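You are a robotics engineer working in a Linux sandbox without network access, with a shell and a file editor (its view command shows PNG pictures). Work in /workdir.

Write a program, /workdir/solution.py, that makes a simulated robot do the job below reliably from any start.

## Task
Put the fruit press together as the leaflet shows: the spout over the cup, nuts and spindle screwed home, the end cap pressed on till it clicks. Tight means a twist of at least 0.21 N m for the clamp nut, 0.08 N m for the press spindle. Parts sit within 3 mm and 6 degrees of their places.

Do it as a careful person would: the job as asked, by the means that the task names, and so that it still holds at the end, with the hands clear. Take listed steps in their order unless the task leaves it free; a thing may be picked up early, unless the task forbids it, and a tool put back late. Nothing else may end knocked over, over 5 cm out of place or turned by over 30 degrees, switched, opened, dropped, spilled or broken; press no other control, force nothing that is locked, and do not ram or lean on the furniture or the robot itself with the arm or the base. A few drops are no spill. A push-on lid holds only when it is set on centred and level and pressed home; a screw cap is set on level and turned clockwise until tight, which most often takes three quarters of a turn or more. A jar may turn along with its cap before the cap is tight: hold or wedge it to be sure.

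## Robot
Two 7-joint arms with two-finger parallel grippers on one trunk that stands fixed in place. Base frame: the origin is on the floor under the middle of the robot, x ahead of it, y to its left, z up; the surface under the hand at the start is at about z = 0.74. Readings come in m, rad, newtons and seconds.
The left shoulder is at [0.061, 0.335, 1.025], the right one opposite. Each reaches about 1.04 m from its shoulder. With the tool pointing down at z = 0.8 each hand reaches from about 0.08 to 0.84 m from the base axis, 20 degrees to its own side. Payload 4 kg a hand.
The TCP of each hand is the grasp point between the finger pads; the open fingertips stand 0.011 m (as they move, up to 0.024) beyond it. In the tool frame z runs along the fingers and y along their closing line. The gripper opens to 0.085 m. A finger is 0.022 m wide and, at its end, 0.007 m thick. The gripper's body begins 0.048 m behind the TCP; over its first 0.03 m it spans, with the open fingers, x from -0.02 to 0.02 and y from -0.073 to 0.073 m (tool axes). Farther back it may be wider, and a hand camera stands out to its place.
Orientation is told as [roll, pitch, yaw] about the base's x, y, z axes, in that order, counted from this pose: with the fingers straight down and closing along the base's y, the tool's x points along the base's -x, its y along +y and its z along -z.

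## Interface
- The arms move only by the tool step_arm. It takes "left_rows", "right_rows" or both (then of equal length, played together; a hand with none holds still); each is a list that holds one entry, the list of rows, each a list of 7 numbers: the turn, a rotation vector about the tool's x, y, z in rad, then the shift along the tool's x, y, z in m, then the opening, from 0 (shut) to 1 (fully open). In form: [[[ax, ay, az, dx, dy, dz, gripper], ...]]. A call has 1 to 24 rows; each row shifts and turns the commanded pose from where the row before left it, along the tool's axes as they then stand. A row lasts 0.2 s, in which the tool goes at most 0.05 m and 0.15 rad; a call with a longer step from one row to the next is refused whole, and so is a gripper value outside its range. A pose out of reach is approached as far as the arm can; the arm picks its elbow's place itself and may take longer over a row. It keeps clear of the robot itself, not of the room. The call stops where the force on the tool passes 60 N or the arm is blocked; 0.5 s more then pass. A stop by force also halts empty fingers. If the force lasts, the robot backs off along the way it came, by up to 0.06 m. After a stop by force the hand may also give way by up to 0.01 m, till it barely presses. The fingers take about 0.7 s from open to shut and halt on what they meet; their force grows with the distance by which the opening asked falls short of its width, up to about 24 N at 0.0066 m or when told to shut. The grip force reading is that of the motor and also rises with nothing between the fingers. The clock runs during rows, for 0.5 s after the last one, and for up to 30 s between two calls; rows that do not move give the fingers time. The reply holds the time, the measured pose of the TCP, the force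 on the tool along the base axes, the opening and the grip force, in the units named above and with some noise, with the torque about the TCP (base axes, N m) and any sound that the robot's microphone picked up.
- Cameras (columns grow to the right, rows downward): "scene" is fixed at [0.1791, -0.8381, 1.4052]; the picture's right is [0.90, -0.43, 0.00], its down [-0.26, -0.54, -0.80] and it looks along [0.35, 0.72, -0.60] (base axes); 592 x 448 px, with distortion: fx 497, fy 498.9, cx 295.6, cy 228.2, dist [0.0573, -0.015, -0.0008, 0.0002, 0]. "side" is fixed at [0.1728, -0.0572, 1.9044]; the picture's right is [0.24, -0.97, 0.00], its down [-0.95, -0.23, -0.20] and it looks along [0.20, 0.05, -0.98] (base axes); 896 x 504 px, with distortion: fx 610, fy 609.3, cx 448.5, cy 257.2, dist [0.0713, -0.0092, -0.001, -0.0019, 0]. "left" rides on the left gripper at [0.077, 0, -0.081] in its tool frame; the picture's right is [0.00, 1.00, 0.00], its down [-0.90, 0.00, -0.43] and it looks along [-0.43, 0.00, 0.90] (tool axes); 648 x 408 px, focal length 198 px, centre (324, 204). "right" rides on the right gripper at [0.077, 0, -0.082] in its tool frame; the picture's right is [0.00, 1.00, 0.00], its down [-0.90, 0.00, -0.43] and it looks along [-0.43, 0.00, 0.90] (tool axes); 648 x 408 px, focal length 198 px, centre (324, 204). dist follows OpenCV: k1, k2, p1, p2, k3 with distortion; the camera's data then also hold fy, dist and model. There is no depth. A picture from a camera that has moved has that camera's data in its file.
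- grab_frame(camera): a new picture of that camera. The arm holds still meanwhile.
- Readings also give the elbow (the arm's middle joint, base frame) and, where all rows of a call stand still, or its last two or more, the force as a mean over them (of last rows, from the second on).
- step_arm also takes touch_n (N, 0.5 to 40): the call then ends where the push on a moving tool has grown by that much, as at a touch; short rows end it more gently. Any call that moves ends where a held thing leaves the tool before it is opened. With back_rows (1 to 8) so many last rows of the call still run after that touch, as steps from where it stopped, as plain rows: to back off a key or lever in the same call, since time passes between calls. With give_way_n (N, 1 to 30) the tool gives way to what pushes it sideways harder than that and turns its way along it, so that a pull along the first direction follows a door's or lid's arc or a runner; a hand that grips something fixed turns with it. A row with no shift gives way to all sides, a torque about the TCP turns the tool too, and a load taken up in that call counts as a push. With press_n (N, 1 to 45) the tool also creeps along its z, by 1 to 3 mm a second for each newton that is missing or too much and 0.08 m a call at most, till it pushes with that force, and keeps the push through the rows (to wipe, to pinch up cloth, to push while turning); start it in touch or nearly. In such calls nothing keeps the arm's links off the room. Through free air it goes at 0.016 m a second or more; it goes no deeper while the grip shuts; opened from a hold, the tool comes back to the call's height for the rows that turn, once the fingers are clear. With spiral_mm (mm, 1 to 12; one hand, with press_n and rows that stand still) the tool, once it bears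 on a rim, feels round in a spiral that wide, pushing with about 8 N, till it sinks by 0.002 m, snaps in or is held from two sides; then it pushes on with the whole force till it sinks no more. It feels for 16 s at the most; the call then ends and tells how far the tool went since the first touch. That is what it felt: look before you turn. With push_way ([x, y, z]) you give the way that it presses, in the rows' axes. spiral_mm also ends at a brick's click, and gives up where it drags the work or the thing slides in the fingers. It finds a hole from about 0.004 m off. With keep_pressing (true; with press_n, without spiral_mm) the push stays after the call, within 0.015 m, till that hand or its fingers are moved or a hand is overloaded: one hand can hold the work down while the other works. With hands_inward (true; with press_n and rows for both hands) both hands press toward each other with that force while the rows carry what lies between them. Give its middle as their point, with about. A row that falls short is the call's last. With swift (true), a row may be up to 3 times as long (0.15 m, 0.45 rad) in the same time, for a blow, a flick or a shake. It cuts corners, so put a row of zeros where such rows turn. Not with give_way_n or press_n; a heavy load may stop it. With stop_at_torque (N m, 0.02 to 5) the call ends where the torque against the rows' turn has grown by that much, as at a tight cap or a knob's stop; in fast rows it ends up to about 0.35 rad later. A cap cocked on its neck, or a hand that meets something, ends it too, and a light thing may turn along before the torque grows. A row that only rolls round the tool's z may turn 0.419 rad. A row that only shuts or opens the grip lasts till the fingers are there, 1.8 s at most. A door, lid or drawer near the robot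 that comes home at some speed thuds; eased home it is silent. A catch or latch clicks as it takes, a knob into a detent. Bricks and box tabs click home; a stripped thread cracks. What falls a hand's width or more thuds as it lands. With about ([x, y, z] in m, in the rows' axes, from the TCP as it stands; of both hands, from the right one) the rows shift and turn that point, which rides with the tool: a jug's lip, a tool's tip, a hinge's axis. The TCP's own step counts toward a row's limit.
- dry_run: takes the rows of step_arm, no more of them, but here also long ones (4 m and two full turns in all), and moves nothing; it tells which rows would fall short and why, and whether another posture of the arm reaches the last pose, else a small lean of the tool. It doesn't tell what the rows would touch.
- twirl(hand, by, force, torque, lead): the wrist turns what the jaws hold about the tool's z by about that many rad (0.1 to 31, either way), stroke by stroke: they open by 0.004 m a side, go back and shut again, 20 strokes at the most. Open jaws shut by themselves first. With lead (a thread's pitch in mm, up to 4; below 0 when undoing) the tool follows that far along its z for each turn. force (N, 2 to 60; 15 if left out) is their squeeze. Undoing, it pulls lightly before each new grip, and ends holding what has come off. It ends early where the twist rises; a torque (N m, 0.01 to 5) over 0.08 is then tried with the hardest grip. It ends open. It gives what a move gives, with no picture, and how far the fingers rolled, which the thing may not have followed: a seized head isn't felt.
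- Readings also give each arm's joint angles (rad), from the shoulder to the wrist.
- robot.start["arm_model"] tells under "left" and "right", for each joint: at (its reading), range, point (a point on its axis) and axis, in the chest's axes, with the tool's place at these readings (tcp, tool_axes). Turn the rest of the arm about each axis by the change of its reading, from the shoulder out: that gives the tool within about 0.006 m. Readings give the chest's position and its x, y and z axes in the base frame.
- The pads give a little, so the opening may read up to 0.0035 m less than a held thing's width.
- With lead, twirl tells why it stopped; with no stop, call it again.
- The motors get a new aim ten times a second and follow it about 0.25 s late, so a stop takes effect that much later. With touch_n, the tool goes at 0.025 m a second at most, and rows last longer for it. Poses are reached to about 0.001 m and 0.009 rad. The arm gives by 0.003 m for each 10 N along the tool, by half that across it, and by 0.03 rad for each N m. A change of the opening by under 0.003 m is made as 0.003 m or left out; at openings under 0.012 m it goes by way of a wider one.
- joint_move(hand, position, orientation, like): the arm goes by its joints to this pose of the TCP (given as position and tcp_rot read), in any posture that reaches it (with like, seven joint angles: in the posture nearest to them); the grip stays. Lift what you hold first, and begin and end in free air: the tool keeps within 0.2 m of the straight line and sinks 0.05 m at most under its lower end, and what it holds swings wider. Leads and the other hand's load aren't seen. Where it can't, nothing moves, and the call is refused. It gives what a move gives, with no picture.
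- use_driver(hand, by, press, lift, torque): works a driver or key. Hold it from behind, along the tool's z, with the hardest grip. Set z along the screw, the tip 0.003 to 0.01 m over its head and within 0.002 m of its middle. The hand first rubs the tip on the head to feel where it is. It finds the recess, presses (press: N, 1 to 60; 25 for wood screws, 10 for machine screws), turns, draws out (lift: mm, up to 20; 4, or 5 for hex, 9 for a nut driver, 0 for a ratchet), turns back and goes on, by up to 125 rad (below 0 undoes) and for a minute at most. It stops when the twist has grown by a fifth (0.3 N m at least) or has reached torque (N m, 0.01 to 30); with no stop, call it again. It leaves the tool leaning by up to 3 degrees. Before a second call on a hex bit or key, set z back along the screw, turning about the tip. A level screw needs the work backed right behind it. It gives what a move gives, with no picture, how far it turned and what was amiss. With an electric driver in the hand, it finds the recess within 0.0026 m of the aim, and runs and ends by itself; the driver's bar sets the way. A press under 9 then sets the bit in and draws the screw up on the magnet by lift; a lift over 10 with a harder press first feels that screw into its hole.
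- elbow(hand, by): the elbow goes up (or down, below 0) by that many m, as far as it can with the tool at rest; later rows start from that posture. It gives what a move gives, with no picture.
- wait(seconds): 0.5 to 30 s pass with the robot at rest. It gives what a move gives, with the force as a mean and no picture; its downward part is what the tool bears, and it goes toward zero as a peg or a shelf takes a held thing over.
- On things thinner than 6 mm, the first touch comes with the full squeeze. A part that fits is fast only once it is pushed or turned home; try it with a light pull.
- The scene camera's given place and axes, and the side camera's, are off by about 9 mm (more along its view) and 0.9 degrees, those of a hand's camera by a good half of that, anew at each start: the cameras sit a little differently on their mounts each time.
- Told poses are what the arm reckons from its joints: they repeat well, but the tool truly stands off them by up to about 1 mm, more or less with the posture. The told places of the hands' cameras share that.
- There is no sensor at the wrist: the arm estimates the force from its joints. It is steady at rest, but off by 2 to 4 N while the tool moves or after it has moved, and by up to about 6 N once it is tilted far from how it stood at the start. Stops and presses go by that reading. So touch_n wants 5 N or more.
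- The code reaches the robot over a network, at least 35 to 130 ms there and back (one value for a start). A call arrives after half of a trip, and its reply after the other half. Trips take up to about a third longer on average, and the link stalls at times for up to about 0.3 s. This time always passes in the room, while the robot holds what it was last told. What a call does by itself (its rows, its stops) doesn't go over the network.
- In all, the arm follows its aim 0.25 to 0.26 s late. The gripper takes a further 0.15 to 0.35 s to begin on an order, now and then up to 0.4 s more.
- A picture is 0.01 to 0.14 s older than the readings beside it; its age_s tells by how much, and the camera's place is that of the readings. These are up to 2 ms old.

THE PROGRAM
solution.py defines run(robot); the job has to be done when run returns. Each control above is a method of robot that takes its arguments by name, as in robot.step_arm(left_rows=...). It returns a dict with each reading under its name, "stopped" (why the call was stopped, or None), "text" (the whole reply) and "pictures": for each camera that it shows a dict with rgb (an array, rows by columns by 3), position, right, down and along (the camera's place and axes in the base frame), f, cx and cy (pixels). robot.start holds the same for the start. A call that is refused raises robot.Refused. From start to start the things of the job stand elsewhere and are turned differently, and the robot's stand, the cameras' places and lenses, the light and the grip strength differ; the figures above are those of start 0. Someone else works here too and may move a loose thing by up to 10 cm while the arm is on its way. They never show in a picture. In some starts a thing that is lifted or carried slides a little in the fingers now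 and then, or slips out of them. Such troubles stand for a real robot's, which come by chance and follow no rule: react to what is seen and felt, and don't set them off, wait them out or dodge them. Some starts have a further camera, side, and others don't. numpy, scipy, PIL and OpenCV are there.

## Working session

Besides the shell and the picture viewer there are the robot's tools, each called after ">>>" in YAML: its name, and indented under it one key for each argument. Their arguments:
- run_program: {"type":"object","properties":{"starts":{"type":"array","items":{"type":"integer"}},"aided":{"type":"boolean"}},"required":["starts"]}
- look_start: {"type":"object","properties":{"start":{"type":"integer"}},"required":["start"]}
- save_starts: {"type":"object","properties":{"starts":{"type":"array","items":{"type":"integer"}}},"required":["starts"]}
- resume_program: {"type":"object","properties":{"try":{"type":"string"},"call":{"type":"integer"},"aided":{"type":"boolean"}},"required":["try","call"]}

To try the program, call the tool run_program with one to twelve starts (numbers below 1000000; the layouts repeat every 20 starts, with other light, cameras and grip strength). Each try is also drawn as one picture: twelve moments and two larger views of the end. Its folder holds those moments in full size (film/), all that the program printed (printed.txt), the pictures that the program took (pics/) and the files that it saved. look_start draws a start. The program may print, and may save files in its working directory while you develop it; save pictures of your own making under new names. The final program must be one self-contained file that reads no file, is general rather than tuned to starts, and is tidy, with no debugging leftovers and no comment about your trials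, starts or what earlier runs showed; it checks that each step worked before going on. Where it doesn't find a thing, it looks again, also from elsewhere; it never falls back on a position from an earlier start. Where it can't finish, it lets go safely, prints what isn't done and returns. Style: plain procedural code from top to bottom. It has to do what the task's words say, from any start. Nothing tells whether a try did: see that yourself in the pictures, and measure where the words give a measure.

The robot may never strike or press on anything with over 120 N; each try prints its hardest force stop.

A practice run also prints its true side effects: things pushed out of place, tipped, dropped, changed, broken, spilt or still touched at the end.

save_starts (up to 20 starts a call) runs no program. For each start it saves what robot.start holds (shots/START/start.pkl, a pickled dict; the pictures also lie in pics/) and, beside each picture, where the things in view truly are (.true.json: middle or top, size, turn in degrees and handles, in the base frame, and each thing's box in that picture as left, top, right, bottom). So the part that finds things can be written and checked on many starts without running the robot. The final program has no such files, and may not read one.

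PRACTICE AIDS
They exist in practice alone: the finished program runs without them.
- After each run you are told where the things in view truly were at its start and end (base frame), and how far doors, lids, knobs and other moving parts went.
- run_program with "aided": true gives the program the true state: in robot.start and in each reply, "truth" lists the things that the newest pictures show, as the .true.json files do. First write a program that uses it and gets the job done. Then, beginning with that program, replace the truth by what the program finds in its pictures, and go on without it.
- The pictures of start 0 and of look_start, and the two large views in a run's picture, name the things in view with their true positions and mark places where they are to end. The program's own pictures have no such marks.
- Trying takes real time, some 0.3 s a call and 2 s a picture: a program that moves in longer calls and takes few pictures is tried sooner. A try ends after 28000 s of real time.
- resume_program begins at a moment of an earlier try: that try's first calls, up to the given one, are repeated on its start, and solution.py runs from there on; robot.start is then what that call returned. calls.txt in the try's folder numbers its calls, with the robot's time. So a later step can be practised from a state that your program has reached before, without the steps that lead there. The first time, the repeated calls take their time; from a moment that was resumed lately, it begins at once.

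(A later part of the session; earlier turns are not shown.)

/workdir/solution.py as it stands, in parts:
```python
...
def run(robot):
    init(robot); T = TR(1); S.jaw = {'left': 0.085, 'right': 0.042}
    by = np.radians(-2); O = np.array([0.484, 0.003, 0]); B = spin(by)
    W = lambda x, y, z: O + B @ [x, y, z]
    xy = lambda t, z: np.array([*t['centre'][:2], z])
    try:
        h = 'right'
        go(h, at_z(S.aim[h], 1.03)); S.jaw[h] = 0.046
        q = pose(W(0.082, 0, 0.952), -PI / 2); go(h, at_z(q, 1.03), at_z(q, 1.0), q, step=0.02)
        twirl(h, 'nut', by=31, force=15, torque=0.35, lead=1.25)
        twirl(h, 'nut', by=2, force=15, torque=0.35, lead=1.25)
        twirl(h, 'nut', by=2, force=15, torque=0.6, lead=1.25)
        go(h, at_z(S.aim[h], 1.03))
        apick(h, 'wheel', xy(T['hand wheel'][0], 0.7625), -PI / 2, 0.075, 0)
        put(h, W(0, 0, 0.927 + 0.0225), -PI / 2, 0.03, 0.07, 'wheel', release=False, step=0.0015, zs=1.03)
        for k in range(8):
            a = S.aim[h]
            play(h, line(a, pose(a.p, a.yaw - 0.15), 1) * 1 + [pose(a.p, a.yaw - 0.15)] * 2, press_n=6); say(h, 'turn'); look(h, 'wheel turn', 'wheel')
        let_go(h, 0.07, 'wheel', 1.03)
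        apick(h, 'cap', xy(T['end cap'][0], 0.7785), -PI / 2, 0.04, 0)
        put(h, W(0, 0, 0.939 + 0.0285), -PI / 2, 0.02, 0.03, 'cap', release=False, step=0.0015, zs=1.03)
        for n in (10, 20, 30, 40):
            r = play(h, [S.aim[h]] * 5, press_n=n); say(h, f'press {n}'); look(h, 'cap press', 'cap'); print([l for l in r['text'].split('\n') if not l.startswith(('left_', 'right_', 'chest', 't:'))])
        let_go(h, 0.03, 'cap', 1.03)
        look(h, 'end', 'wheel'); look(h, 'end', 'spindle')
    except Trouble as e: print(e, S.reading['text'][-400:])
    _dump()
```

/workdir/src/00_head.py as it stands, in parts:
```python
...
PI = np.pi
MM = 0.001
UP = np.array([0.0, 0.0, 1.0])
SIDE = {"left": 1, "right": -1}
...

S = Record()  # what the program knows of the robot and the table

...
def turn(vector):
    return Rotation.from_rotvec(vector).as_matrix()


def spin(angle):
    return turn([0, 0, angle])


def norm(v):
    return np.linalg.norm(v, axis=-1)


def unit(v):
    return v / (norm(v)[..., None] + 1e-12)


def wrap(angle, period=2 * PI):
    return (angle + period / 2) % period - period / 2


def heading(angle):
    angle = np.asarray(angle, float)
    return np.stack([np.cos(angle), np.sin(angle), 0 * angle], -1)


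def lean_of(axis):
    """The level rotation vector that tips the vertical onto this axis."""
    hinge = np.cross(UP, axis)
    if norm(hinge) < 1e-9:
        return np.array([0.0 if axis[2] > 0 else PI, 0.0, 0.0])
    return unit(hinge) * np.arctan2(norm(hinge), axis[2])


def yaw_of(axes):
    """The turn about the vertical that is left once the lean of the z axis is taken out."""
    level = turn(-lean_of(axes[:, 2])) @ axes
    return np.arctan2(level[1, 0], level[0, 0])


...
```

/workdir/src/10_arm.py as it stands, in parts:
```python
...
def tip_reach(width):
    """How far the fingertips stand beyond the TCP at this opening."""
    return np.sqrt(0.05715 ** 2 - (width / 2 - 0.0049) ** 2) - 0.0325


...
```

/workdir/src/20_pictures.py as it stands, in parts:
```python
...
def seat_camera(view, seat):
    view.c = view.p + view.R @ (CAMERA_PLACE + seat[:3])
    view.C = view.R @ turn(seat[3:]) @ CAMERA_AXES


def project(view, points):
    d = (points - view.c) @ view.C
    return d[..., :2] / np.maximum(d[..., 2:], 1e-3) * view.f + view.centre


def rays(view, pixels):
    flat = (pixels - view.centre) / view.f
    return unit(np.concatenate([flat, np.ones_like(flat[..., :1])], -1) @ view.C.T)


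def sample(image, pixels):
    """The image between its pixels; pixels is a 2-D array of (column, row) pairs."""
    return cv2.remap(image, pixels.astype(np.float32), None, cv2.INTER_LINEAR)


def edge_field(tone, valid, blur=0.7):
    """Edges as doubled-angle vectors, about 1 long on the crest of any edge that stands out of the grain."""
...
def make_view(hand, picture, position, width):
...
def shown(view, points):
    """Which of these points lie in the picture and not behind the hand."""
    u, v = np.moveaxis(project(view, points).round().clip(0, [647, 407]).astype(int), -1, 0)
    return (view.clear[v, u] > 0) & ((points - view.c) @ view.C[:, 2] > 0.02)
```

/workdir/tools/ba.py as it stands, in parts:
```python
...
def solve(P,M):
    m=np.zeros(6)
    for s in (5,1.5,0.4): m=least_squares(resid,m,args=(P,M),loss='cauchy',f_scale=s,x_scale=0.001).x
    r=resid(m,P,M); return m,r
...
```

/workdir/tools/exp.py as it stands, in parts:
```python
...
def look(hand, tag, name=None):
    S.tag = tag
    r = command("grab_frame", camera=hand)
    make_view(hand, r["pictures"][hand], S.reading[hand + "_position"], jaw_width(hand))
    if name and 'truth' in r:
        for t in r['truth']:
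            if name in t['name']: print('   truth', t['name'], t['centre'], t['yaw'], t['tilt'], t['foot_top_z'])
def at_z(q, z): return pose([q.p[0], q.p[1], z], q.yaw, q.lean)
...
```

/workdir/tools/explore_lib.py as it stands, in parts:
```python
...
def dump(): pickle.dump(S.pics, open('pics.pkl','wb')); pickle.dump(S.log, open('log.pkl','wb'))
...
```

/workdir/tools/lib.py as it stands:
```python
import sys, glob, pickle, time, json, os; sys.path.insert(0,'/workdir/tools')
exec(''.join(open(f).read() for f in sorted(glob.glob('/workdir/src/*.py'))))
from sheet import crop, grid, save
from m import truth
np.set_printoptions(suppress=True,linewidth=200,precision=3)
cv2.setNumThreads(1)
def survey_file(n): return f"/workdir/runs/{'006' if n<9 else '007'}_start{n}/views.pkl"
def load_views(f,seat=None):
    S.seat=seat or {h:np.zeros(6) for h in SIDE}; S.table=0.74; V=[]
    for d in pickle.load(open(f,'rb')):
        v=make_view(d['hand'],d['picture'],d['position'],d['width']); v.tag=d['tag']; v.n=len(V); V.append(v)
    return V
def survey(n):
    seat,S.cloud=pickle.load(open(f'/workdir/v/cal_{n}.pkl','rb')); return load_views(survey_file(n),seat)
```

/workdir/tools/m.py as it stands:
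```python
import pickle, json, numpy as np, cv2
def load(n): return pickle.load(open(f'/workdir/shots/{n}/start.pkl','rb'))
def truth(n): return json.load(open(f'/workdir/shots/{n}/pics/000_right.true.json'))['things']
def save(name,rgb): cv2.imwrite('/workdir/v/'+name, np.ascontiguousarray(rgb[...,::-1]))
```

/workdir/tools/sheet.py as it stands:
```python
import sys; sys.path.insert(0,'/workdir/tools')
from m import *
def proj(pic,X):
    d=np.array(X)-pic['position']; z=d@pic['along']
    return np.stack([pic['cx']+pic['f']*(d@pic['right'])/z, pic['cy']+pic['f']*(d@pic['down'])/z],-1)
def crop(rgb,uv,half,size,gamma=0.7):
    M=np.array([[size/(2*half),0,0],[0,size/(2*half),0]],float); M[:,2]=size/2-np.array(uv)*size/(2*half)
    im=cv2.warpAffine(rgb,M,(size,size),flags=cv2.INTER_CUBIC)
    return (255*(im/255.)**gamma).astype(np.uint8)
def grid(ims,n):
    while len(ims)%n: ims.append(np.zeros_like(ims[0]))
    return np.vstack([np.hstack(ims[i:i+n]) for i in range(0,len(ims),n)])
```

View /workdir/v/a.png

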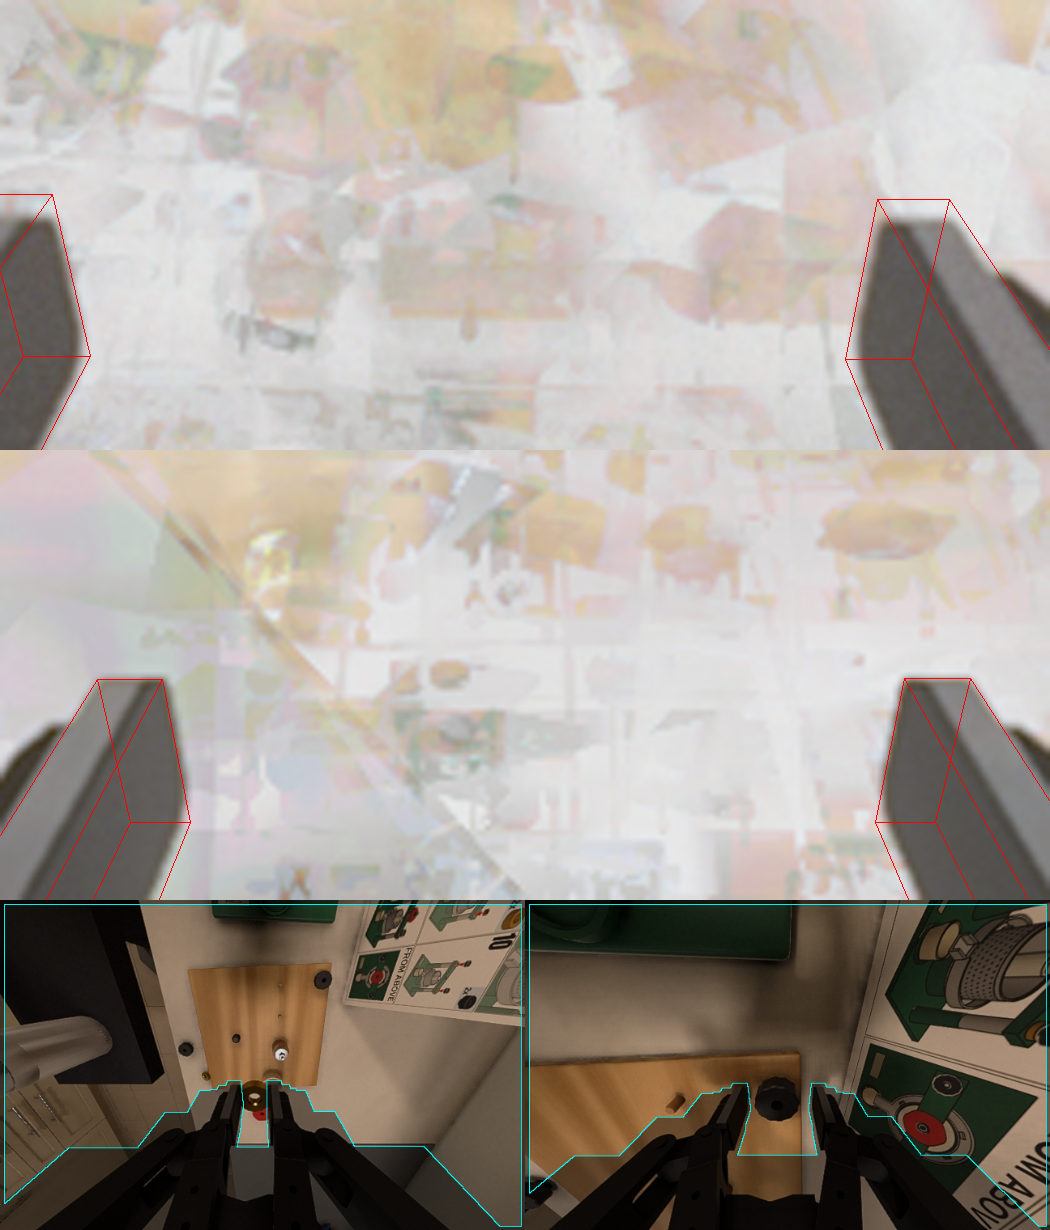

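```bash
cd /workdir; cat > src/30_calibrate.py <<'EOF'


# ---------------------------------------------------------------- calibration

def from_above(view):
    """The picture as a camera in the same place would take it looking straight down, x down and y to the right."""
    middle = np.round(PLAN_FOCUS * 0.4 * view.C[:2, 2]) - PLAN_SIZE / 2
    slopes = (np.stack(np.mgrid[:PLAN_SIZE, :PLAN_SIZE], -1) + middle) / PLAN_FOCUS
    points = view.c + 0.3 * np.dstack([slopes, -np.ones(slopes.shape[:2])])
    pixels = project(view, points).astype(np.float32)
    return Record(tone=cv2.remap(view.tone, pixels, None, cv2.INTER_CUBIC), valid=shown(view, points),
                  pixels=pixels, slopes=slopes)


def features(view):
    plan = from_above(view)
    grey = (plan.tone.mean(2) ** 2 * 190).clip(0, 255).astype(np.uint8)
    sift = cv2.SIFT_create(1500, contrastThreshold=0.02, enable_precise_upscale=True)
    keys, codes = sift.detectAndCompute(grey, cv2.erode(plan.valid.astype(np.uint8), np.ones((9, 9))))
    return sample(plan.pixels, np.array([[key.pt for key in keys] + [(0, 0)]]))[0, :-1], codes


def matches(views):
    found, pairs = [features(view) for view in views], []
    for i, j in zip(*np.triu_indices(len(views), 1)):
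        if norm(views[i].c - views[j].c) > 0.04 and min(len(found[i][0]), len(found[j][0])) > 5:
            good = [a for a, b in cv2.BFMatcher().knnMatch(found[i][1], found[j][1], k=2)
                    if a.distance < 0.7 * b.distance]
            if len(good) > 5:
                pairs.append((views[i], views[j], found[i][0][[a.queryIdx for a in good]],
                              found[j][0][[a.trainIdx for a in good]]))
    return pairs


def ray_misses(a, b, in_a, in_b):
    """By how many pixels the rays of matched features miss each other."""
    stride = unit(b.c - a.c)
    across_a, across_b = np.cross(stride, rays(a, in_a)), np.cross(stride, rays(b, in_b))
    return a.f * np.sum(across_a * rays(b, in_b), 1) / np.hypot(norm(across_a), norm(across_b))


def find_pads(views):
    """A corner of each finger pad, in space and in the picture, from pictures with the same opening."""
    view = views[0]
    edges = edge_field(np.mean([v.tone for v in views], 0), view.clear > 0)
    shifts = np.stack(np.mgrid[-12:12:0.15, -12:12:0.15], -1).reshape(-1, 2)
    corners, pixels = [], []
    for side in (1, -1):
        path = np.array([(11, 7.5, 0), (11, 0, 0), (-11, 0, 0), (-11, 0, -20)]) * MM
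        path = (path + [0, view.width / 2, tip_reach(view.width)]) * [1, side, 1]
        points, along = path_points(view.p + path @ view.R.T, 1.2 * MM)
        at, across = picture_normals(view, points, along)
        scores = np.sum(sample(edges, at + shifts[:, None]) * doubled(across), (1, 2))
        corners.append(view.p + view.R @ path[1])
        pixels.append(project(view, corners[-1]) + shifts[scores.argmax()])
    return np.array(corners), np.array(pixels)


def calibrate(hand, views):
    """Find how the camera sits on the hand. Returns the points in space that the pictures agree on."""
    def misses(seat, pads):
        for view in views:
            seat_camera(view, seat)
        near = [np.tile((project(views[0], pads[0]) - pads[1]).ravel() / 4, 1000)] if pads else []
        return np.concatenate([ray_misses(*pair) for pair in pairs] + near + [seat * 20])

    pairs, seat = matches(views), np.zeros(6)
    for scale, with_pads in ((5, False), (1.5, False), (1.5, True), (0.4, True)):
        pads = find_pads(views) if with_pads else None
        seat = least_squares(misses, seat, args=(pads,), loss="cauchy", f_scale=scale, x_scale=MM).x
    S.seat[hand] = seat
    points = [np.zeros((0, 3))]
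    for a, b, in_a, in_b in pairs:
        ray_a, ray_b = rays(a, in_a), rays(b, in_b)
        across = np.cross(ray_a, ray_b)
        depth = np.sum(np.cross(b.c - a.c, ray_b) * across, 1) / (norm(across) ** 2 + 1e-12)
        good = (abs(ray_misses(a, b, in_a, in_b)) < 0.6) & (norm(across) > 0.15) & (depth > 0.1) & (depth < 0.7)
        points.append((a.c + depth[:, None] * ray_a)[good])
    return np.vstack(points)
EOF
cat >> src/20_pictures.py <<'EOF'


def doubled(direction):
    x, y = direction[..., 0], direction[..., 1]
    return np.stack([x * x - y * y, 2 * x * y], -1)


def picture_normals(view, points, along):
    """Where these edge points show in the picture, and the direction across each edge there."""
    at = project(view, points)
    return at, unit(project(view, points + 0.0001 * along) - at) @ np.array([[0, 1], [-1, 0]])


def path_points(path, spacing):
    """Points spread along a chain of straight lines, and the direction of the line at each."""
    points, along = [], []
    for a, b in zip(path, path[1:]):
        count = int(np.ceil(norm(b - a) / spacing))
        points += [a + (b - a) * (i + 0.5) / count for i in range(count)]
        along += [unit(b - a)] * count
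    return np.array(points), np.array(along)
EOF
sed -i 's/^S = Record()  # what/PLAN_SIZE, PLAN_FOCUS = 660, 260  # pixels of a picture redrawn as seen from straight above\n\n&/' src/00_head.py
cat > /tmp/c.py <<'EOF'
exec(open('/workdir/tools/lib.py').read())
out=[]
for n in map(int,sys.argv[1:]):
    V=load_views(survey_file(n)); t=time.time(); cl=[]; s=''
    for h in SIDE:
        W=[v for v in V if v.hand==h]; pairs=matches(W)
        def misses(seat):
            for v in W: seat_camera(v,seat)
            return np.concatenate([ray_misses(*p) for p in pairs]+[seat*20])
        seat=np.zeros(6)
        for sc in (5,1.5,0.4): seat=least_squares(misses,seat,loss='cauchy',f_scale=sc,x_scale=MM).x
        c,px=find_pads(W); d=(px-project(W[0],c)).ravel()
        out.append((n,h,seat,d,[(W.index(a),W.index(b),u,v) for a,b,u,v in pairs],c,px))
        print(n,h,np.round(seat*1e3,1),np.round(d,1),sum(len(p[2]) for p in pairs),flush=True)
pickle.dump(out,open(f'/tmp/pads{sys.argv[1]}.pkl','wb'))
EOF
sed -i 's/W.index(a),W.index(b)/a.n,b.n/' /tmp/c.py
export OMP_NUM_THREADS=1 OPENBLAS_NUM_THREADS=1; time (python3 /tmp/c.py 0 1 2 3 4 5 6 7 8 9 > /tmp/o1 & python3 /tmp/c.py 10 11 12 13 14 15 16 17 18 19 > /tmp/o2; wait); cat /tmp/o1 | sed 's/  */ /g'; python3 -c "
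import pickle,numpy as np
o=pickle.load(open('/tmp/pads0.pkl','rb'))+pickle.load(open('/tmp/pads10.pkl','rb'))
for h in ('left','right'):
    d=np.array([x[3] for x in o if x[1]==h]); s=np.array([x[2] for x in o if x[1]==h])*1e3; print(d.mean(0).round(2),np.median(d,0).round(2),d.std(0).round(2),s.mean(0).round(1),s.std(0).round(1))
"
```

```text
0 left [-6.9 -1.1 4.3 -0.1 5.4 -0.7] [ 1.5 -0.6 -0.2 -0.4] 1655
0 right [ 2.9 0. -4.9 -0.9 3.8 8.3] [ 0.3 -0.4 -1.5 0. ] 2320
1 left [-4.9 -1.9 0.1 0.9 -7.9 -2.8] [ 1.2 -1.8 -0.6 -1.5] 1143
1 right [-1.5 6.4 3. -1.1 -4.4 3.4] [ 0.6 -1.3 0.4 -1.5] 2328
2 left [ 1. 1.2 0. -6.9 -8. -5.6] [ 0.9 -0.6 -0.2 -0.4] 1691
2 right [-1.3 -2.5 -5.4 6. 7.1 2. ] [ 0.1 -1.3 -0.6 -1.5] 1565
3 left [ 2. 4.3 2.7 -3.2 4.6 -4.4] [ 0. -4.5 1.1 -3.4] 1910
3 right [ 1.3 0. -0. -2.2 6.4 1.2] [ 0.4 0.8 -0.3 0.2] 2172
4 left [ -5.1 4.1 7.8 -5.6 -0.9 -10.3] [ 0.9 -0.8 -1.5 -0.4] 1846
4 right [ -0.1 -1. 13.1 -12.1 -1.1 -1.9] [-0.1 -1.8 -0.8 -2.2] 1928
5 left [-6.3 2.9 1.2 -0.5 -7.9 -5.6] [ 0.3 -1.3 -0.2 -1.5] 2238
5 right [-2.4 2.6 -3.7 -1.3 -9. 6.1] [ 0.4 0. -0.9 -1.3] 1988
6 left [ 5.7 3.4 -10.3 1.5 -2.6 1.9] [ 0.9 -1.1 -0.2 -1.2] 2310
6 right [ 16.6 10.4 10.4 22.1 -46.8 21.5] [ -7.2 -6.1 5.7 -12. ] 1597
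7 left [ 3.7 3.2 7.8 -3. 3.6 -3.4] [ 0.1 -1.2 -0.3 -1.2] 1624
7 right [ 0.9 0.9 -4.6 1.6 -2.9 4.7] [ 0.1 -1.9 0. -0.9] 1947
8 left [ -2. -2.9 -6.4 -1.6 -11.1 -3.4] [ 0.4 -0.6 -0.3 0. ] 2183
8 right [ 1.3 -3.1 3.7 -1.2 0. 8.5] [ 0.3 0. -0.4 -0.4] 1817
9 left [ 2.5 0.4 -10.6 1.9 -1.1 -1.5] [ 0.9 -0.8 -0.2 -0.4] 1840
9 right [ 2.9 -1. 0. 2.8 2.2 2.4] [ 0.1 -1.8 0.6 -2.7] 1895
[ 0.72 -1.12 -0.32 -0.91] [ 0.75 -0.75 -0.3  -0.98] [0.47 1.09 0.48 1.25] [ 0.5  1.5 -0.6  0.1 -0.9 -1.6] [4.7 3.2 5.1 4.3 5.8 4.3]
[-0.05 -1.36 -0.05 -1.77] [ 0.3  -1.27 -0.08 -1.35] [1.69 1.5  1.44 2.57] [ 2.2  0.2  1.2 -0.6 -3.3  2.8] [ 4.1  3.5  6.1  7.4 11.   6.7]
real	1m10.581s
user	2m13.671s
sys	0m3.896s
```

```bash
cd /workdir; python3 - <<'EOF'
s=open('src/30_calibrate.py').read()
a=s.index('def find_pads'); b=s.index('def calibrate')
s=s[:a]+'''def find_pads(views):
    """A corner of each finger pad, in space and in the picture, from pictures with the same opening."""
    view = views[0]
    edges = edge_field(np.mean([v.tone for v in views], 0), view.clear > 0)
    corners, pixels = [], []
    for side in (1, -1):
        path = np.array([(11, 7.5, 0.9), (11, 0.25, 0.9), (-11, 0.25, 0.9), (-11, 0.25, -20)]) * MM
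        path = (path + [0, view.width / 2, tip_reach(view.width)]) * [1, side, 1]
        at, across = picture_normals(view, *path_points(view.p + path @ view.R.T, 1.2 * MM))
        shift = np.zeros(2)
        for step in (0.7, 0.05):
            shifts = shift + step * np.stack(np.mgrid[-45:46, -45:46], -1).reshape(-1, 2)
            shift = shifts[np.sum(sample(edges, at + shifts[:, None]) * doubled(across), (1, 2)).argmax()]
        corners.append(view.p + view.R @ path[1])
        pixels.append(project(view, corners[-1]) + shift)
    return np.array(corners), np.array(pixels)


'''+s[b:]
s=s.replace('''    def misses(seat, pads):
        for view in views:
            seat_camera(view, seat)
        near = [np.tile((project(views[0], pads[0]) - pads[1]).ravel() / 4, 1000)] if pads else []
        return np.concatenate([ray_misses(*pair) for pair in pairs] + near + [seat * 20])

    pairs, seat = matches(views), np.zeros(6)
    for scale, with_pads in ((5, False), (1.5, False), (1.5, True), (0.4, True)):
        pads = find_pads(views) if with_pads else None
        seat = least_squares(misses, seat, args=(pads,), loss="cauchy", f_scale=scale, x_scale=MM).x
''','''    def misses(seat, corners, pixels):
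        for view in views:
            seat_camera(view, seat)
        near = np.tile((project(views[0], corners) - pixels).ravel() / 2, 100)
        return np.concatenate([ray_misses(*pair) for pair in pairs] + [near, seat * 20])

    pairs, seat = matches(views), np.zeros(6)
    for scale in (5, 1.5, 0.4):
        seat = least_squares(misses, seat, args=find_pads(views), loss="cauchy", f_scale=scale, x_scale=MM).x
''')
open('src/30_calibrate.py','w').write(s)
EOF
cat > /tmp/c.py <<'EOF'
exec(open('/workdir/tools/lib.py').read())
for n in map(int,sys.argv[1:]):
    V=load_views(survey_file(n)); t=time.time(); cl=[]; s=''
    for h in SIDE:
        W=[v for v in V if v.hand==h]; p=calibrate(h,W); cl.append(p); seat=S.seat[h].copy()
        c,px=find_pads(W); d=(px-project(W[0],c)).ravel()
        hist=np.histogram(p[:,2],np.arange(0.73,0.77,0.001))[0]
        s+=f" {h[0]} {np.round(seat*1e3,1)} {np.round(d,1)} n{len(p)} z{730.5+np.convolve(hist,[1,2,1],'same').argmax()}"
    pickle.dump((S.seat,np.vstack(cl)),open(f'/workdir/v/cal_{n}.pkl','wb'))
    print(n,s,flush=True)
EOF
export OMP_NUM_THREADS=1 OPENBLAS_NUM_THREADS=1; time (python3 /tmp/c.py 0 1 2 3 4 5 6 7 8 9 > /tmp/o1 & python3 /tmp/c.py 10 11 12 13 14 15 16 17 18 19 > /tmp/o2; wait); cat /tmp/o1 /tmp/o2 | sed 's/  */ /g'; python3 -c "
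import pickle; print(pickle.load(open('v/cal2.pkl','rb')))"
```

```text
0 l [-7.5 -1.6 5.4 -1. 7. -0.9] [ 0.1 -0.1 -0.1 0. ] n585 z747.5 r [ 2.2 0.5 -3.5 -0.3 5.4 9.6] [ 0.1 -0.3 -0.2 0.2] n972 z754.5
1 l [-6.4 -1.9 1. 0.5 -4.2 -1.3] [-0.1 -0.2 -0.1 0.1] n423 z754.5 r [-1.6 6.1 3. -1.7 -4.1 2.6] [ 0.1 0.1 0.1 -0.2] n835 z754.5
2 l [ 0.6 0.9 0.7 -7.6 -7.1 -6.1] [ 0.1 -0.1 0. -0.1] n644 z754.5 r [-2.2 -2.4 -5. 6.4 9.4 1.5] [ 0. 0.1 -0.1 -0.1] n631 z762.5
3 l [ 1.2 4. 1.4 -4. 6.9 -4. ] [ 0.1 0. 0.1 -0.1] n773 z755.5 r [ 1.8 0. 1. -2. 5.1 0.8] [ 0. -0.1 0. -0.2] n804 z755.5
4 l [-6.2 4.3 9.1 -5.5 1.7 -9.7] [ 0.1 -0.4 -0.1 0.3] n964 z754.5 r [ -0.8 -0.6 13.1 -11.3 0.9 -1.8] [ 0.1 0.1 -0.1 0.1] n774 z754.5
5 l [-6.8 2.9 1.6 -0.6 -6.8 -5.7] [ 0. 0. 0. -0.1] n819 z754.5 r [-3. 2.6 -2.8 -0.9 -8. 4.9] [ 0.1 0.5 -0.1 -0.6] n761 z754.5
6 l [ 5. 3. -9.8 1. -0.7 1.3] [ 0.1 0.1 -0.1 -0.2] n1097 z755.5 r [-0.6 -0.6 8.5 -1.8 -5.4 8.7] [ 0. -0.1 -0.1 -0.2] n515 z752.5
7 l [ 3.5 3.3 8.2 -2.9 4.1 -3.7] [ 0. -0.2 0. -0.1] n534 z755.5 r [ 0.5 0.9 -4.7 1.1 -1.8 6. ] [-0.1 -0.4 -0.1 0.3] n732 z755.5
8 l [ -2. -2.9 -5.6 -1.8 -11.3 -3. ] [ 0. -0.3 -0.1 0.2] n949 z754.5 r [ 1.4 -3.1 4.5 -1.1 -0.3 8.3] [ 0.1 0.2 0. -0.2] n715 z757.5
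9 l [ 2. 0.1 -9.8 1.2 0.1 -1.2] [ 0.1 -0.2 -0.1 0.1] n792 z749.5 r [ 2.6 -1.4 -0.5 2.2 2.8 1.4] [ 0. 0.1 -0.1 -0.1] n790 z749.5
10 l [-0.7 2.6 2.9 2.5 -3. -0.2] [ 0.1 -0.1 0. -0.1] n528 z754.5 r [ 0.3 1.6 3.9 -0.7 -2.6 -10.4] [ 0.1 -0.1 -0.2 0.1] n726 z754.5
11 l [ 8.3 3.3 -5.2 0.8 1.3 4. ] [ 0.1 0. -0.1 0. ] n815 z754.5 r [ 0.9 -3.2 -2.4 6. 1.5 -2. ] [ 0.1 -0.2 -0.1 0.4] n597 z760.5
12 l [ 3. -2.1 2.7 -0.1 -5.3 0.2] [ 0. 0.1 0.1 -0.2] n595 z753.5 r [-1.6 1. 10.7 -8.3 0.7 -0.7] [ 0.1 0.2 0. -0.2] n687 z753.5
13 l [ 4.4 4.2 0.5 -1.6 5. -6.2] [ 0.1 0.1 0. -0.3] n760 z754.5 r [ 0.4 -5.5 -1.2 0.9 -0.6 -4.9] [ 0.1 -0.2 -0.1 0.4] n881 z753.5
14 l [-3.2 -0.1 -1. 11.6 14. -4.8] [ 0.1 0.2 0. -0.3] n692 z754.5 r [-1.1 0.9 11.5 1.5 1.2 -5.3] [ 0. 0. -0.1 -0.1] n688 z750.5
15 l [5.8 3.2 3.5 2.6 3. 3.5] [ 0.1 -0.1 0. -0.1] n687 z754.5 r [ 5.9 -3.7 -5.2 -14.4 -1.5 1.2] [ 0. 0.1 -0.1 -0.2] n606 z755.5
16 l [ 1.5 2.5 -5.1 2.6 5.6 5. ] [ 0.1 -0.2 0. -0.1] n715 z755.5 r [ 0.8 -2.4 -1.6 -4.7 -2.1 3.7] [-0.1 -0.2 0. -0.6] n729 z747.5
17 l [ 4.3 -6.2 2.3 -6.4 6.2 -7.4] [ 0. -0.4 -0.1 0.6] n767 z754.5 r [ 4.1 0.1 6.3 -1. -6.6 8.3] [-0.1 0. -0.1 -0.1] n665 z755.5
18 l [-4. 8.3 -4.8 5.3 0.3 3.3] [ 0.1 0.1 -0.1 -0.1] n683 z754.5 r [ 5.4 3.2 -8.9 -7.5 -5. 7.5] [ 0.1 -0.2 0.1 -0.1] n704 z755.5
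19 l [-6.2 -1. 2.8 -0.4 -2.8 4.3] [ 0.1 -0.4 -0.1 1.1] n774 z754.5 r [ 2.5 -1. 1.9 2. 6.5 4.3] [ 0. -0.1 -0.1 0.2] n688 z750.5
{'right': array([-0.00166986, -0.0013431 , -0.00599622,  0.00845066,  0.00829368,
        0.00381039]), 'left': array([ 0.0008575 ,  0.00086861, -0.00022143, -0.00814592, -0.00817656,
       -0.0052344 ])}
real	1m6.026s
user	2m6.232s
sys	0m1.850s
```

```bash
cd /workdir; cat > src/40_shapes.py <<'EOF'


# ---------------------------------------------------------------- what the parts look like

def turned(*corners, at=(0, 0, 0), lobes=(0, 0.0)):
    """A round body from the (radius, height) corners of its section, listed anticlockwise."""
    section = np.array(corners, float)
    solid = np.zeros((int(section[:, 1].max() * 4) + 6, int(section[:, 0].max() * 4) + 6), np.uint8)
    cv2.fillPoly(solid, [(section * 4 + [0, 1]).astype(np.int32)], 1)
    return Record(section=section, solid=cv2.erode(solid, np.ones((5, 5))) > 0, at=np.array(at, float), lobes=lobes)


def block(low, high):
    return Record(section=None, low=np.array(low, float), high=np.array(high, float), at=np.zeros(3))


def buried(shape, points):
    """Which of these points, in millimetres in the part's frame, lie well inside it."""
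    found = np.zeros(points.shape[:-1], bool)
    for body in shape.bodies:
        p = points - body.at
        if body.section is None:
            found |= np.all((p > body.low + 0.5) & (p < body.high - 0.5), -1)
        else:
            rows, columns = body.solid.shape
            found |= body.solid[(p[..., 2] * 4 + 1).clip(0, rows - 1).astype(int),
                                (np.hypot(p[..., 0], p[..., 1]) * 4).clip(0, columns - 1).astype(int)]
    return found


def ring_points(body, radius, height, count):
    angle = np.arange(count) * 2 * PI / count
    lobes, depth = body.lobes

    def at(angle):
        return heading(angle) * (radius * (1 + depth * np.cos(lobes * angle)))[:, None] + UP * height + body.at

    return at(angle), unit(at(angle + 0.01) - at(angle - 0.01))


def shape_of(*bodies):
    """Collect the sharp edges of these bodies, their rounded flanks and a cloud of points on their skin."""
    edges, flanks, skin = [], [np.zeros((0, 7))], []
    for body in bodies:
        if body.section is None:
            (x0, y0, z0), (x1, y1, z1) = body.low + body.at, body.high + body.at
            for z in (z0, z1):
                edges.append(path_points(np.array([(x0, y0, z), (x1, y0, z), (x1, y1, z), (x0, y1, z), (x0, y0, z)]), 6))
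            skin.append(np.stack(np.meshgrid(np.linspace(x0, x1, int(x1 - x0) // 4 + 2),
                                             np.linspace(y0, y1, int(y1 - y0) // 4 + 2), [z0, z1]), -1).reshape(-1, 3))
            continue
        for a, b in zip(body.section, np.roll(body.section, -1, 0)):
            if a[0] > 0:
                edges.append(ring_points(body, *a, 12 * int(np.clip(a[0] / 5 + 0.5, 1, 5))))
            spots = np.vstack([a, path_points([a, b], 4)[0]])
            skin += [ring_points(body, r, h, int(r * 1.6) + 1)[0] for r, h in spots]
            if b[1] - a[1] > 3 and a[0] > 0:
                flanks.append([(*body.at, r, h, *unit(b - a)) for r, h in spots[1:]])
    shape = Record(bodies=bodies, points=np.vstack([e[0] for e in edges]), along=np.vstack([e[1] for e in edges]),
                   flanks=np.vstack(flanks), skin=np.vstack(skin) * MM)
    shape.radius, shape.height = norm(shape.skin[:, :2]).max(), shape.skin[:, 2].max()
    return shape


def outline(shape, eye):
    """The edge points that an eye sees, and the way the edge runs at each; all in the part's frame."""
    eye = eye / MM
    centre, (radius, height, outward, upward) = shape.flanks[:, :3], shape.flanks[:, 3:].T
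    to_eye = eye - centre
    cosine = (radius + outward / upward * (to_eye[:, 2] - height)) / (norm(to_eye[:, :2]) + 1e-6)
    points, along = [shape.points], [shape.along]
    for side in (1, -1):
        way = heading(np.arctan2(to_eye[:, 1], to_eye[:, 0]) + side * np.arccos(cosine.clip(-1, 1)))
        points.append((centre + way * radius[:, None] + UP * height[:, None])[abs(cosine) < 1])
        along.append((way * outward[:, None] + UP * upward[:, None])[abs(cosine) < 1])
    points, along = np.vstack(points), np.vstack(along)
    sight = unit(eye - points)
    steps = np.cumsum(np.linspace(0.8, 2.4, 20 + int(shape.radius / MM + shape.height / MM / 2)))
    seen = ~buried(shape, points[:, None] + steps[:, None] * sight[:, None]).any(1)
    seen &= norm(np.cross(sight, along)) > 0.25
    return points[seen] * MM, along[seen]


def post(x):
    return turned((0, 15), (15, 15), (11.2, 95), (4, 95), (4, 194), (3, 195), (0, 195), at=(x, 0, 0))


SHAPES = {
    "base": shape_of(block((-105, -125, 0), (105, 65, 13)), post(82), post(-82),
                     turned((0, 15), (40, 15), (40, 52.5), (37.7, 55), (0, 55)),
                     turned((23.5, 15), (28, 15), (25.7, 18), at=(0, -93, 0))),
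    "cup": shape_of(turned((0, 0), (22, 0), (26, 36), (23.5, 36), (20, 3), (0, 3))),
    "tray": shape_of(turned((41, 0), (44, 0), (44, 8), (56, 8), (56, 28), (53, 28), (53, 12), (0, 12), (0, 7), (41, 7)),
                     block((-11, -82, 10), (11, -56, 20))),
    "basket": shape_of(turned((39.25, 0), (42, 0), (42, 55), (39.25, 55))),
    "strainer": shape_of(turned((0, 0), (38, 0), (38, 4), (7, 4), (7, 18), (4.75, 20), (0, 20))),
    "plunger": shape_of(turned((0, 0), (37.5, 0), (37.5, 8), (13, 8), (13, 68), (11, 70), (0, 70))),
    "sleeve": shape_of(turned((4.5, 0), (11, 0), (11, 60), (4.5, 60))),
    "yoke": shape_of(block((-98, -17, 0), (98, 17, 16)),
                     *[turned((r, 15), (r + 0.1, 16), (r, 16), at=(x, 0, 0)) for x, r in ((-82, 4.5), (0, 7), (82, 4.5))]),
    "washer": shape_of(turned((4.75, 0), (12, 0), (12, 8), (4.75, 8))),
    "nut": shape_of(turned((4, 0), (10, 0), (10, 6), (15.7, 6), (15.7, 19), (4, 19))),
    "spindle": shape_of(turned((0, 0), (4.5, 0), (4.5, 12), (6, 12), (6, 35), (14, 35), (14, 51), (5.7, 51),
                               (5.7, 63), (3, 63), (3, 73), (0, 73))),
    "wheel": shape_of(turned((0, 0), (27.5, 0), (27.5, 12), (0, 12), lobes=(6, 0.035)),
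                      turned((6, 11), (6.1, 12), (6, 12), lobes=(6, -0.06))),
    "cap": shape_of(turned((0, 0), (9, 0), (9, 13.5), (5, 18), (0, 18))),
    "stand": shape_of(turned((7.25, 0), (18, 0), (18, 36), (7.25, 36))),
}


# ---------------------------------------------------------------- fitting a part to pictures

def part_at(kind, p, axes, shape=None):
    return Record(kind=kind, shape=shape or SHAPES[kind], p=np.array(p, float), R=np.array(axes), score=0.0)


def middle_of(part):
    return part.p + part.R[:, 2] * part.shape.height / 2


def skin_of(part):
    return part.p + part.shape.skin @ part.R.T


def tilt_of(part):
    return np.arccos(np.clip(part.R[2, 2], -1, 1))


def edges_in(view, part):
    points, along = outline(part.shape, (view.c - part.p) @ part.R)
    points, along = part.p + points @ part.R.T, along @ part.R.T
    seen = shown(view, points)
    return points[seen], along[seen]


def fit(part, views, free, reach=3 * MM, edges_of=edges_in):
    """Move a copy of the part till its edges lie on those in the pictures, and score the match from 0 to 1.

    free gives the freedom of shift along and turn about each axis: 0 holds it, 1 leaves it loose."""
    part, notches = part_at(part.kind, part.p, part.R, part.shape), np.linspace(-3, 3, 31)
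    loose = np.array(free) * np.repeat([0.01, 0.3], 3)
    for blur in (reach, reach / 3):
        middle, rates, offsets, strengths = middle_of(part), [], [], []
        for view in views:
            points, along = edges_of(view, part)
            if len(points) > 5:
                at, across = picture_normals(view, points, along)
                rate = np.sum((project(view, points[:, None] + 0.0001 * np.eye(3)) - at[:, None])
                              * across[:, None], 2) / 0.0001
                offset = np.maximum(blur * norm(rate), 0.9)[:, None] * notches
                found = sample(view.edges, at[:, None] + offset[..., None] * across[:, None])
                rates.append(np.hstack([rate, np.cross(points - middle, rate)]) * loose)
                offsets.append(offset)
                strengths.append(np.sum(found * doubled(across)[:, None], 2))
        if not rates:
            return part
        rates, offsets, strengths = np.vstack(rates), np.vstack(offsets), np.vstack(strengths)
        pull, step = strengths.clip(0) ** 2, np.zeros(6)
        for share in np.linspace(1, 0.3, 10):
            width = np.maximum(share * offsets[:, -1:] / 3, 0.7)
            weights = pull * np.exp(-0.5 * ((offsets - (rates @ step)[:, None]) / width) ** 2)
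            aim = np.sum(weights * offsets, 1) / (weights.sum(1) + 1e-9)
            trust = weights.max(1)[:, None]
            step = np.linalg.solve(rates.T @ (trust * rates) + 3 * np.eye(6), (trust * rates).T @ aim)
        moved = turn(step[3:] * loose[3:])
        part.p, part.R = middle + step[:3] * loose[:3] + moved @ (part.p - middle), moved @ part.R
    nearby = np.exp(-0.5 * ((offsets - (rates @ step)[:, None]) / 0.5) ** 2) + 1e-9
    part.score = np.sum(np.sum(nearby * strengths, 1) / nearby.sum(1)) / (len(rates) + 10)
    return part
EOF
cat >> tools/lib.py <<'EOF'
NAMES={'press base':'base','juice cup':'cup','juice tray':'tray','press basket':'basket','strainer disc':'strainer','plunger':'plunger','yoke bar':'yoke','hand wheel':'wheel','spacer sleeve':'sleeve','thick washer':'washer','press spindle':'spindle','end cap':'cap','clamp nut':'nut'}
def true_parts(n):
    out=[]
    for t in truth(n):
        k=NAMES[t['name']]; R=spin(np.radians(t['yaw'])); c=np.array(t['centre'])+R@[0,{'base':0.03,'tray':0.014}.get(k,0),0]
        p=part_at(k,c-UP*SHAPES[k].height/2,R); p.tilt=t['tilt']; p.mid=c; p.t=t
        if t['tilt']==0: p.p[2]=t['foot_top_z'][0]; p.mid=middle_of(p)
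        out.append(p)
    return out
def overlay(v,parts,size=300,half=None,gamma=0.7,text='',dots=True):
    p=parts[0]; m=middle_of(p); uv=project(v,m); half=half or max(p.shape.radius,p.shape.height/2)*1.35*v.f/((m-v.c)@v.C[:,2])+3
    im=crop((v.tone**2*200).clip(0,255).astype(np.uint8),uv,half,size,gamma)
    for q,col in zip(parts,[(255,0,255),(0,255,255),(255,255,0)]*9):
        if dots:
            for x in (project(v,edges_in(v,q)[0])-uv)*size/2/half+size/2: cv2.circle(im,tuple((x*8).round().astype(int)),8,col,-1,cv2.LINE_AA,3)
    cv2.putText(im,text,(3,12),0,0.4,(0,0,255),1); return im
def close_views(V,p,n=99):
    m=middle_of(p); W=[v for v in V if shown(v,m[None])[0]]
    return sorted(W,key=lambda v:norm(v.c-m))[:n]
def old_views():
    S.seat=pickle.load(open('/workdir/v/cal2.pkl','rb')); V=[]
    for f in ('003','004'):
        for d in pickle.load(open(f'/workdir/runs/{f}_start2/pics.pkl','rb')):
            V.append(make_view(d['hand'],d['pic'],d['pose'][0],0.085))
    return V
EOF
cat > /tmp/g.py <<'EOF'
exec(open('/workdir/tools/lib.py').read())
V=old_views(); ims=[]; print(len(V))
for p in true_parts(2):
    if p.tilt: continue
    W=close_views(V,p,10); t=time.time(); q=fit(p,W,[1,1,1,1,1,1 if p.kind in('base','tray','yoke','wheel') else 0])
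    print(p.kind,np.round((q.p-p.p)*1e3,1),np.degrees(lean_of(q.R[:,2])).round(1)[:2],np.degrees(wrap(yaw_of(q.R)-yaw_of(p.R))).round(1),round(q.score,2),round(time.time()-t,2))
    ims+=[overlay(W[0],[q],280,text=p.kind)]
save('a.png',grid(ims,5))
EOF
python3 /tmp/g.py
```

```text
58
base [0.1 0.1 0. ] [ 0.  -0.1] 0.4 0.46 0.75
cup [0.1 0.6 0. ] [-0.2 -0. ] -0.0 0.5 0.03
tray [-0.3 -0.3  0.3] [-0.1  0.1] 0.9 0.42 0.1
basket [ 0.3  0.4 -0. ] [ 0.2 -0.2] -0.0 0.43 0.04
strainer [ 0.1 -0.1  0.6] [-0.2  0.1] 0.0 0.5 0.02
plunger [-0.3 -0.1  0.5] [ 0.1 -0. ] 0.0 0.52 0.04
yoke [ 0.4  0.7 -1. ] [-0.   0.3] -0.0 0.52 0.09
wheel [-0.9  0.2 -0.4] [0.7 1.9] -1.0 0.42 0.02
sleeve [-0.2  0.1  0.3] [0.2 0.1] -0.0 0.43 0.02
washer [ 0.2 -0.2  0. ] [0.1 0.7] -0.0 0.52 0.01
sleeve [ 0.4  0.5 -0.1] [-0.3 -0.2] -0.0 0.38 0.02
washer [-0.1  0.4 -0. ] [-0.2  1.4] -0.0 0.47 0.01
cap [ 0.1  0.7 -0. ] [-0.3  0.5] -0.0 0.5 0.01
nut [-0.1  0.6 -0.4] [0.9 0. ] 0.0 0.52 0.02
nut [-0.1  1.2 -0.1] [3.2 0. ] 0.0 0.49 0.02
```

View /workdir/v/a.png

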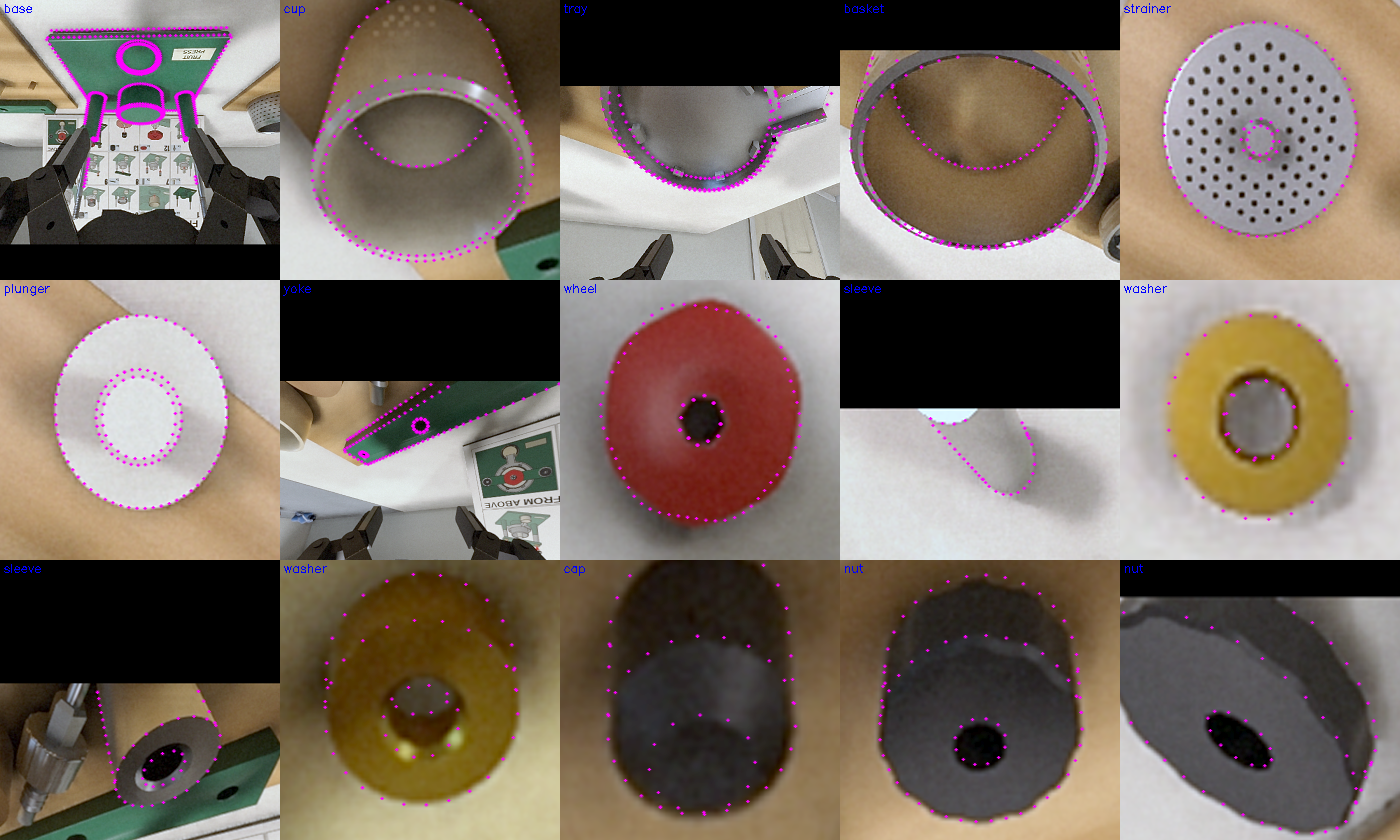

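```bash
cd /workdir; cat > /tmp/g.py <<'EOF'
exec(open('/workdir/tools/lib.py').read())
V=old_views(); T=true_parts(2)
def total(parts,shape):
    s=0
    for p,W in parts:
        q=part_at(p.kind,p.p,p.R,shape)
        for v in W:
            pts,al=edges_in(v,q)
            if len(pts): at,ac=picture_normals(v,pts,al); s+=np.sum(sample(v.edges,at[None])[0]*doubled(ac))-0.12*len(pts)
    return s
def tune(kind,make,x,n=12,steps=(1,0.5,0.25)):
    x=np.array(x,float); x0=x.copy()
    for st in steps:
        sh=make(*x); parts=[]
        for p in T:
            if p.kind==kind and p.tilt==0:
                W=close_views(V,p,n); parts.append((fit(part_at(kind,p.p,p.R,sh),W,[1,1,0,0,0,1 if kind in('base','tray','yoke','wheel') else 0]),W))
        best=total(parts,sh)
        for rep in range(2):
          for i in range(len(x)):
            for d in (st,-st,2*st,-2*st):
                y=x.copy(); y[i]+=d
                try: s=total(parts,make(*y))
                except Exception: continue
                if s>best: best,x=s,y
    print(kind,x0,'->',x,[round(p.score,2) for p,W in parts],flush=True)
A=sys.argv[1]=='a'
if A:
  tune('cup',lambda a,b,c,d,e,h:shape_of(turned((0,0),(a,0),(b,h),(c,h),(d,e),(0,e))),[22,26,23.5,20,3,36])
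  tune('sleeve',lambda a,b,c,d:shape_of(turned((a,0),(b,0),(b,60),(c,60),(a,d))),[4.5,11,6,58.5])
  tune('washer',lambda a,b,c,d:shape_of(turned((a,0),(b,0),(b,8),(c,8),(a,d))),[4.5,12,5.7,6.8])
  tune('nut',lambda a,b,c,d,e,f:shape_of(turned((4,0),(a,0),(a,b),(c,b),(c,d),(e,19),(f,19))),[10,6,15.7,17.5,14.5,4])
  tune('cap',lambda a,b,c,d:shape_of(turned((0,0),(a,0),(a,b),(c,d),(0,d))),[9,13.5,5,18])
  tune('wheel',lambda a,b,c,d,e,f:shape_of(turned((0,0),(a,0),(a,e),(f,12),(0,12),lobes=(6,b/30)),turned((c,11),(c+.1,12),(c,12),lobes=(6,d/20))),[27.5,-1,6,1.2,10.5,26])
  tune('strainer',lambda a,b,c,d,e:shape_of(turned((0,0),(a,0),(a,b),(c,b),(c,d),(e,20),(0,20))),[38,4,7,18,4.75])
  tune('plunger',lambda a,b,c,d,e:shape_of(turned((0,0),(a,0),(a,b),(c,b),(c,d),(e,70),(0,70))),[37.5,8,13,68,11])
  tune('yoke',lambda a,b,c,d,e,f:shape_of(block((-a,-b,0),(a,b,c)),*[turned((r,15),(r+.1,16),(r,16),at=(x,0,0)) for x,r in ((-f,d),(0,e),(f,d))]),[98,17,16,4.5,7,82])
  tune('tray',lambda a,b,c,d,e,f,g,h,i,j:shape_of(turned((a-3,0),(a,0),(a,b),(c,b),(c,28),(d,28),(d,e),(0,e),(0,7),(a-3,7)),block((-f,-g,h),(f,-j,i))),[44,8,56,53,12,11,82,10,20,56])
else:
  tune('base',lambda a,b,c,d,e,f,g,h,i,j,k,l,m,n,o:shape_of(block((-a,-b,0),(a,c,d)),*[turned((0,e),(f,e),(g,95),(h,95),(h,194),(3,195),(0,195),at=(x,0,0)) for x in (o,-o)],turned((0,e),(i,e),(i,j),(k,55),(0,55)),turned((l,e),(m,e),(m,n),(l,n),at=(0,-93,0))),[105,125,65,13,14,15,11.2,4,40,52.5,37.7,24,27,18,82],n=10,steps=(1,0.4))
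EOF
export OMP_NUM_THREADS=1 OPENBLAS_NUM_THREADS=1; time (python3 /tmp/g.py a > /tmp/o1 2>&1 & python3 /tmp/g.py b > /tmp/o2 2>&1; wait); cat /tmp/o1 /tmp/o2 | sed 's/  */ /g'
```

```text
cup [22. 26. 23.5 20. 3. 36. ] -> [22. 26. 23.25 19.5 4. 36. ] [np.float64(0.5)]
sleeve [ 4.5 11. 6. 58.5] -> [ 4.25 10.75 6. 58.25] [np.float64(0.45), np.float64(0.4)]
washer [ 4.5 12. 5.7 6.8] -> [ 5. 12.5 5.2 8.3] [np.float64(0.48), np.float64(0.42)]
nut [10. 6. 15.7 17.5 14.5 4. ] -> [15.25 6. 15.45 18.25 15. 3.75] [np.float64(0.52), np.float64(0.5)]
cap [ 9. 13.5 5. 18. ] -> [ 8.75 13.25 5. 17.5 ] [np.float64(0.52)]
wheel [27.5 -1. 6. 1.2 10.5 26. ] -> [27.75 -0.5 6. 0.7 11.5 27.5 ] [np.float64(0.56)]
strainer [38. 4. 7. 18. 4.75] -> [38. 4.75 7.5 17.5 4.75] [np.float64(0.46)]
plunger [37.5 8. 13. 68. 11. ] -> [37.75 8.5 13. 68.75 11. ] [np.float64(0.49)]
yoke [98. 17. 16. 4.5 7. 82. ] -> [98. 16.75 15. 4. 7.5 81.75] [np.float64(0.48)]
tray [44. 8. 56. 53. 12. 11. 82. 10. 20. 56.] -> [48.25 9.25 56. 53. 12. 10.75 84.25 8.5 20.5 54. ] [np.float64(0.43)]
base [105. 125. 65. 13. 14. 15. 11.2 4. 40. 52.5 37.7 24. 27. 18. 82. ] -> [104.4 124.6 64.4 13. 15. 14.6 11.2 4. 40. 53.5 37.1 25.8 25.6 17.6 82. ] [np.float64(0.46)]
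real	1m30.787s
user	2m5.829s
sys	0m0.795s
```

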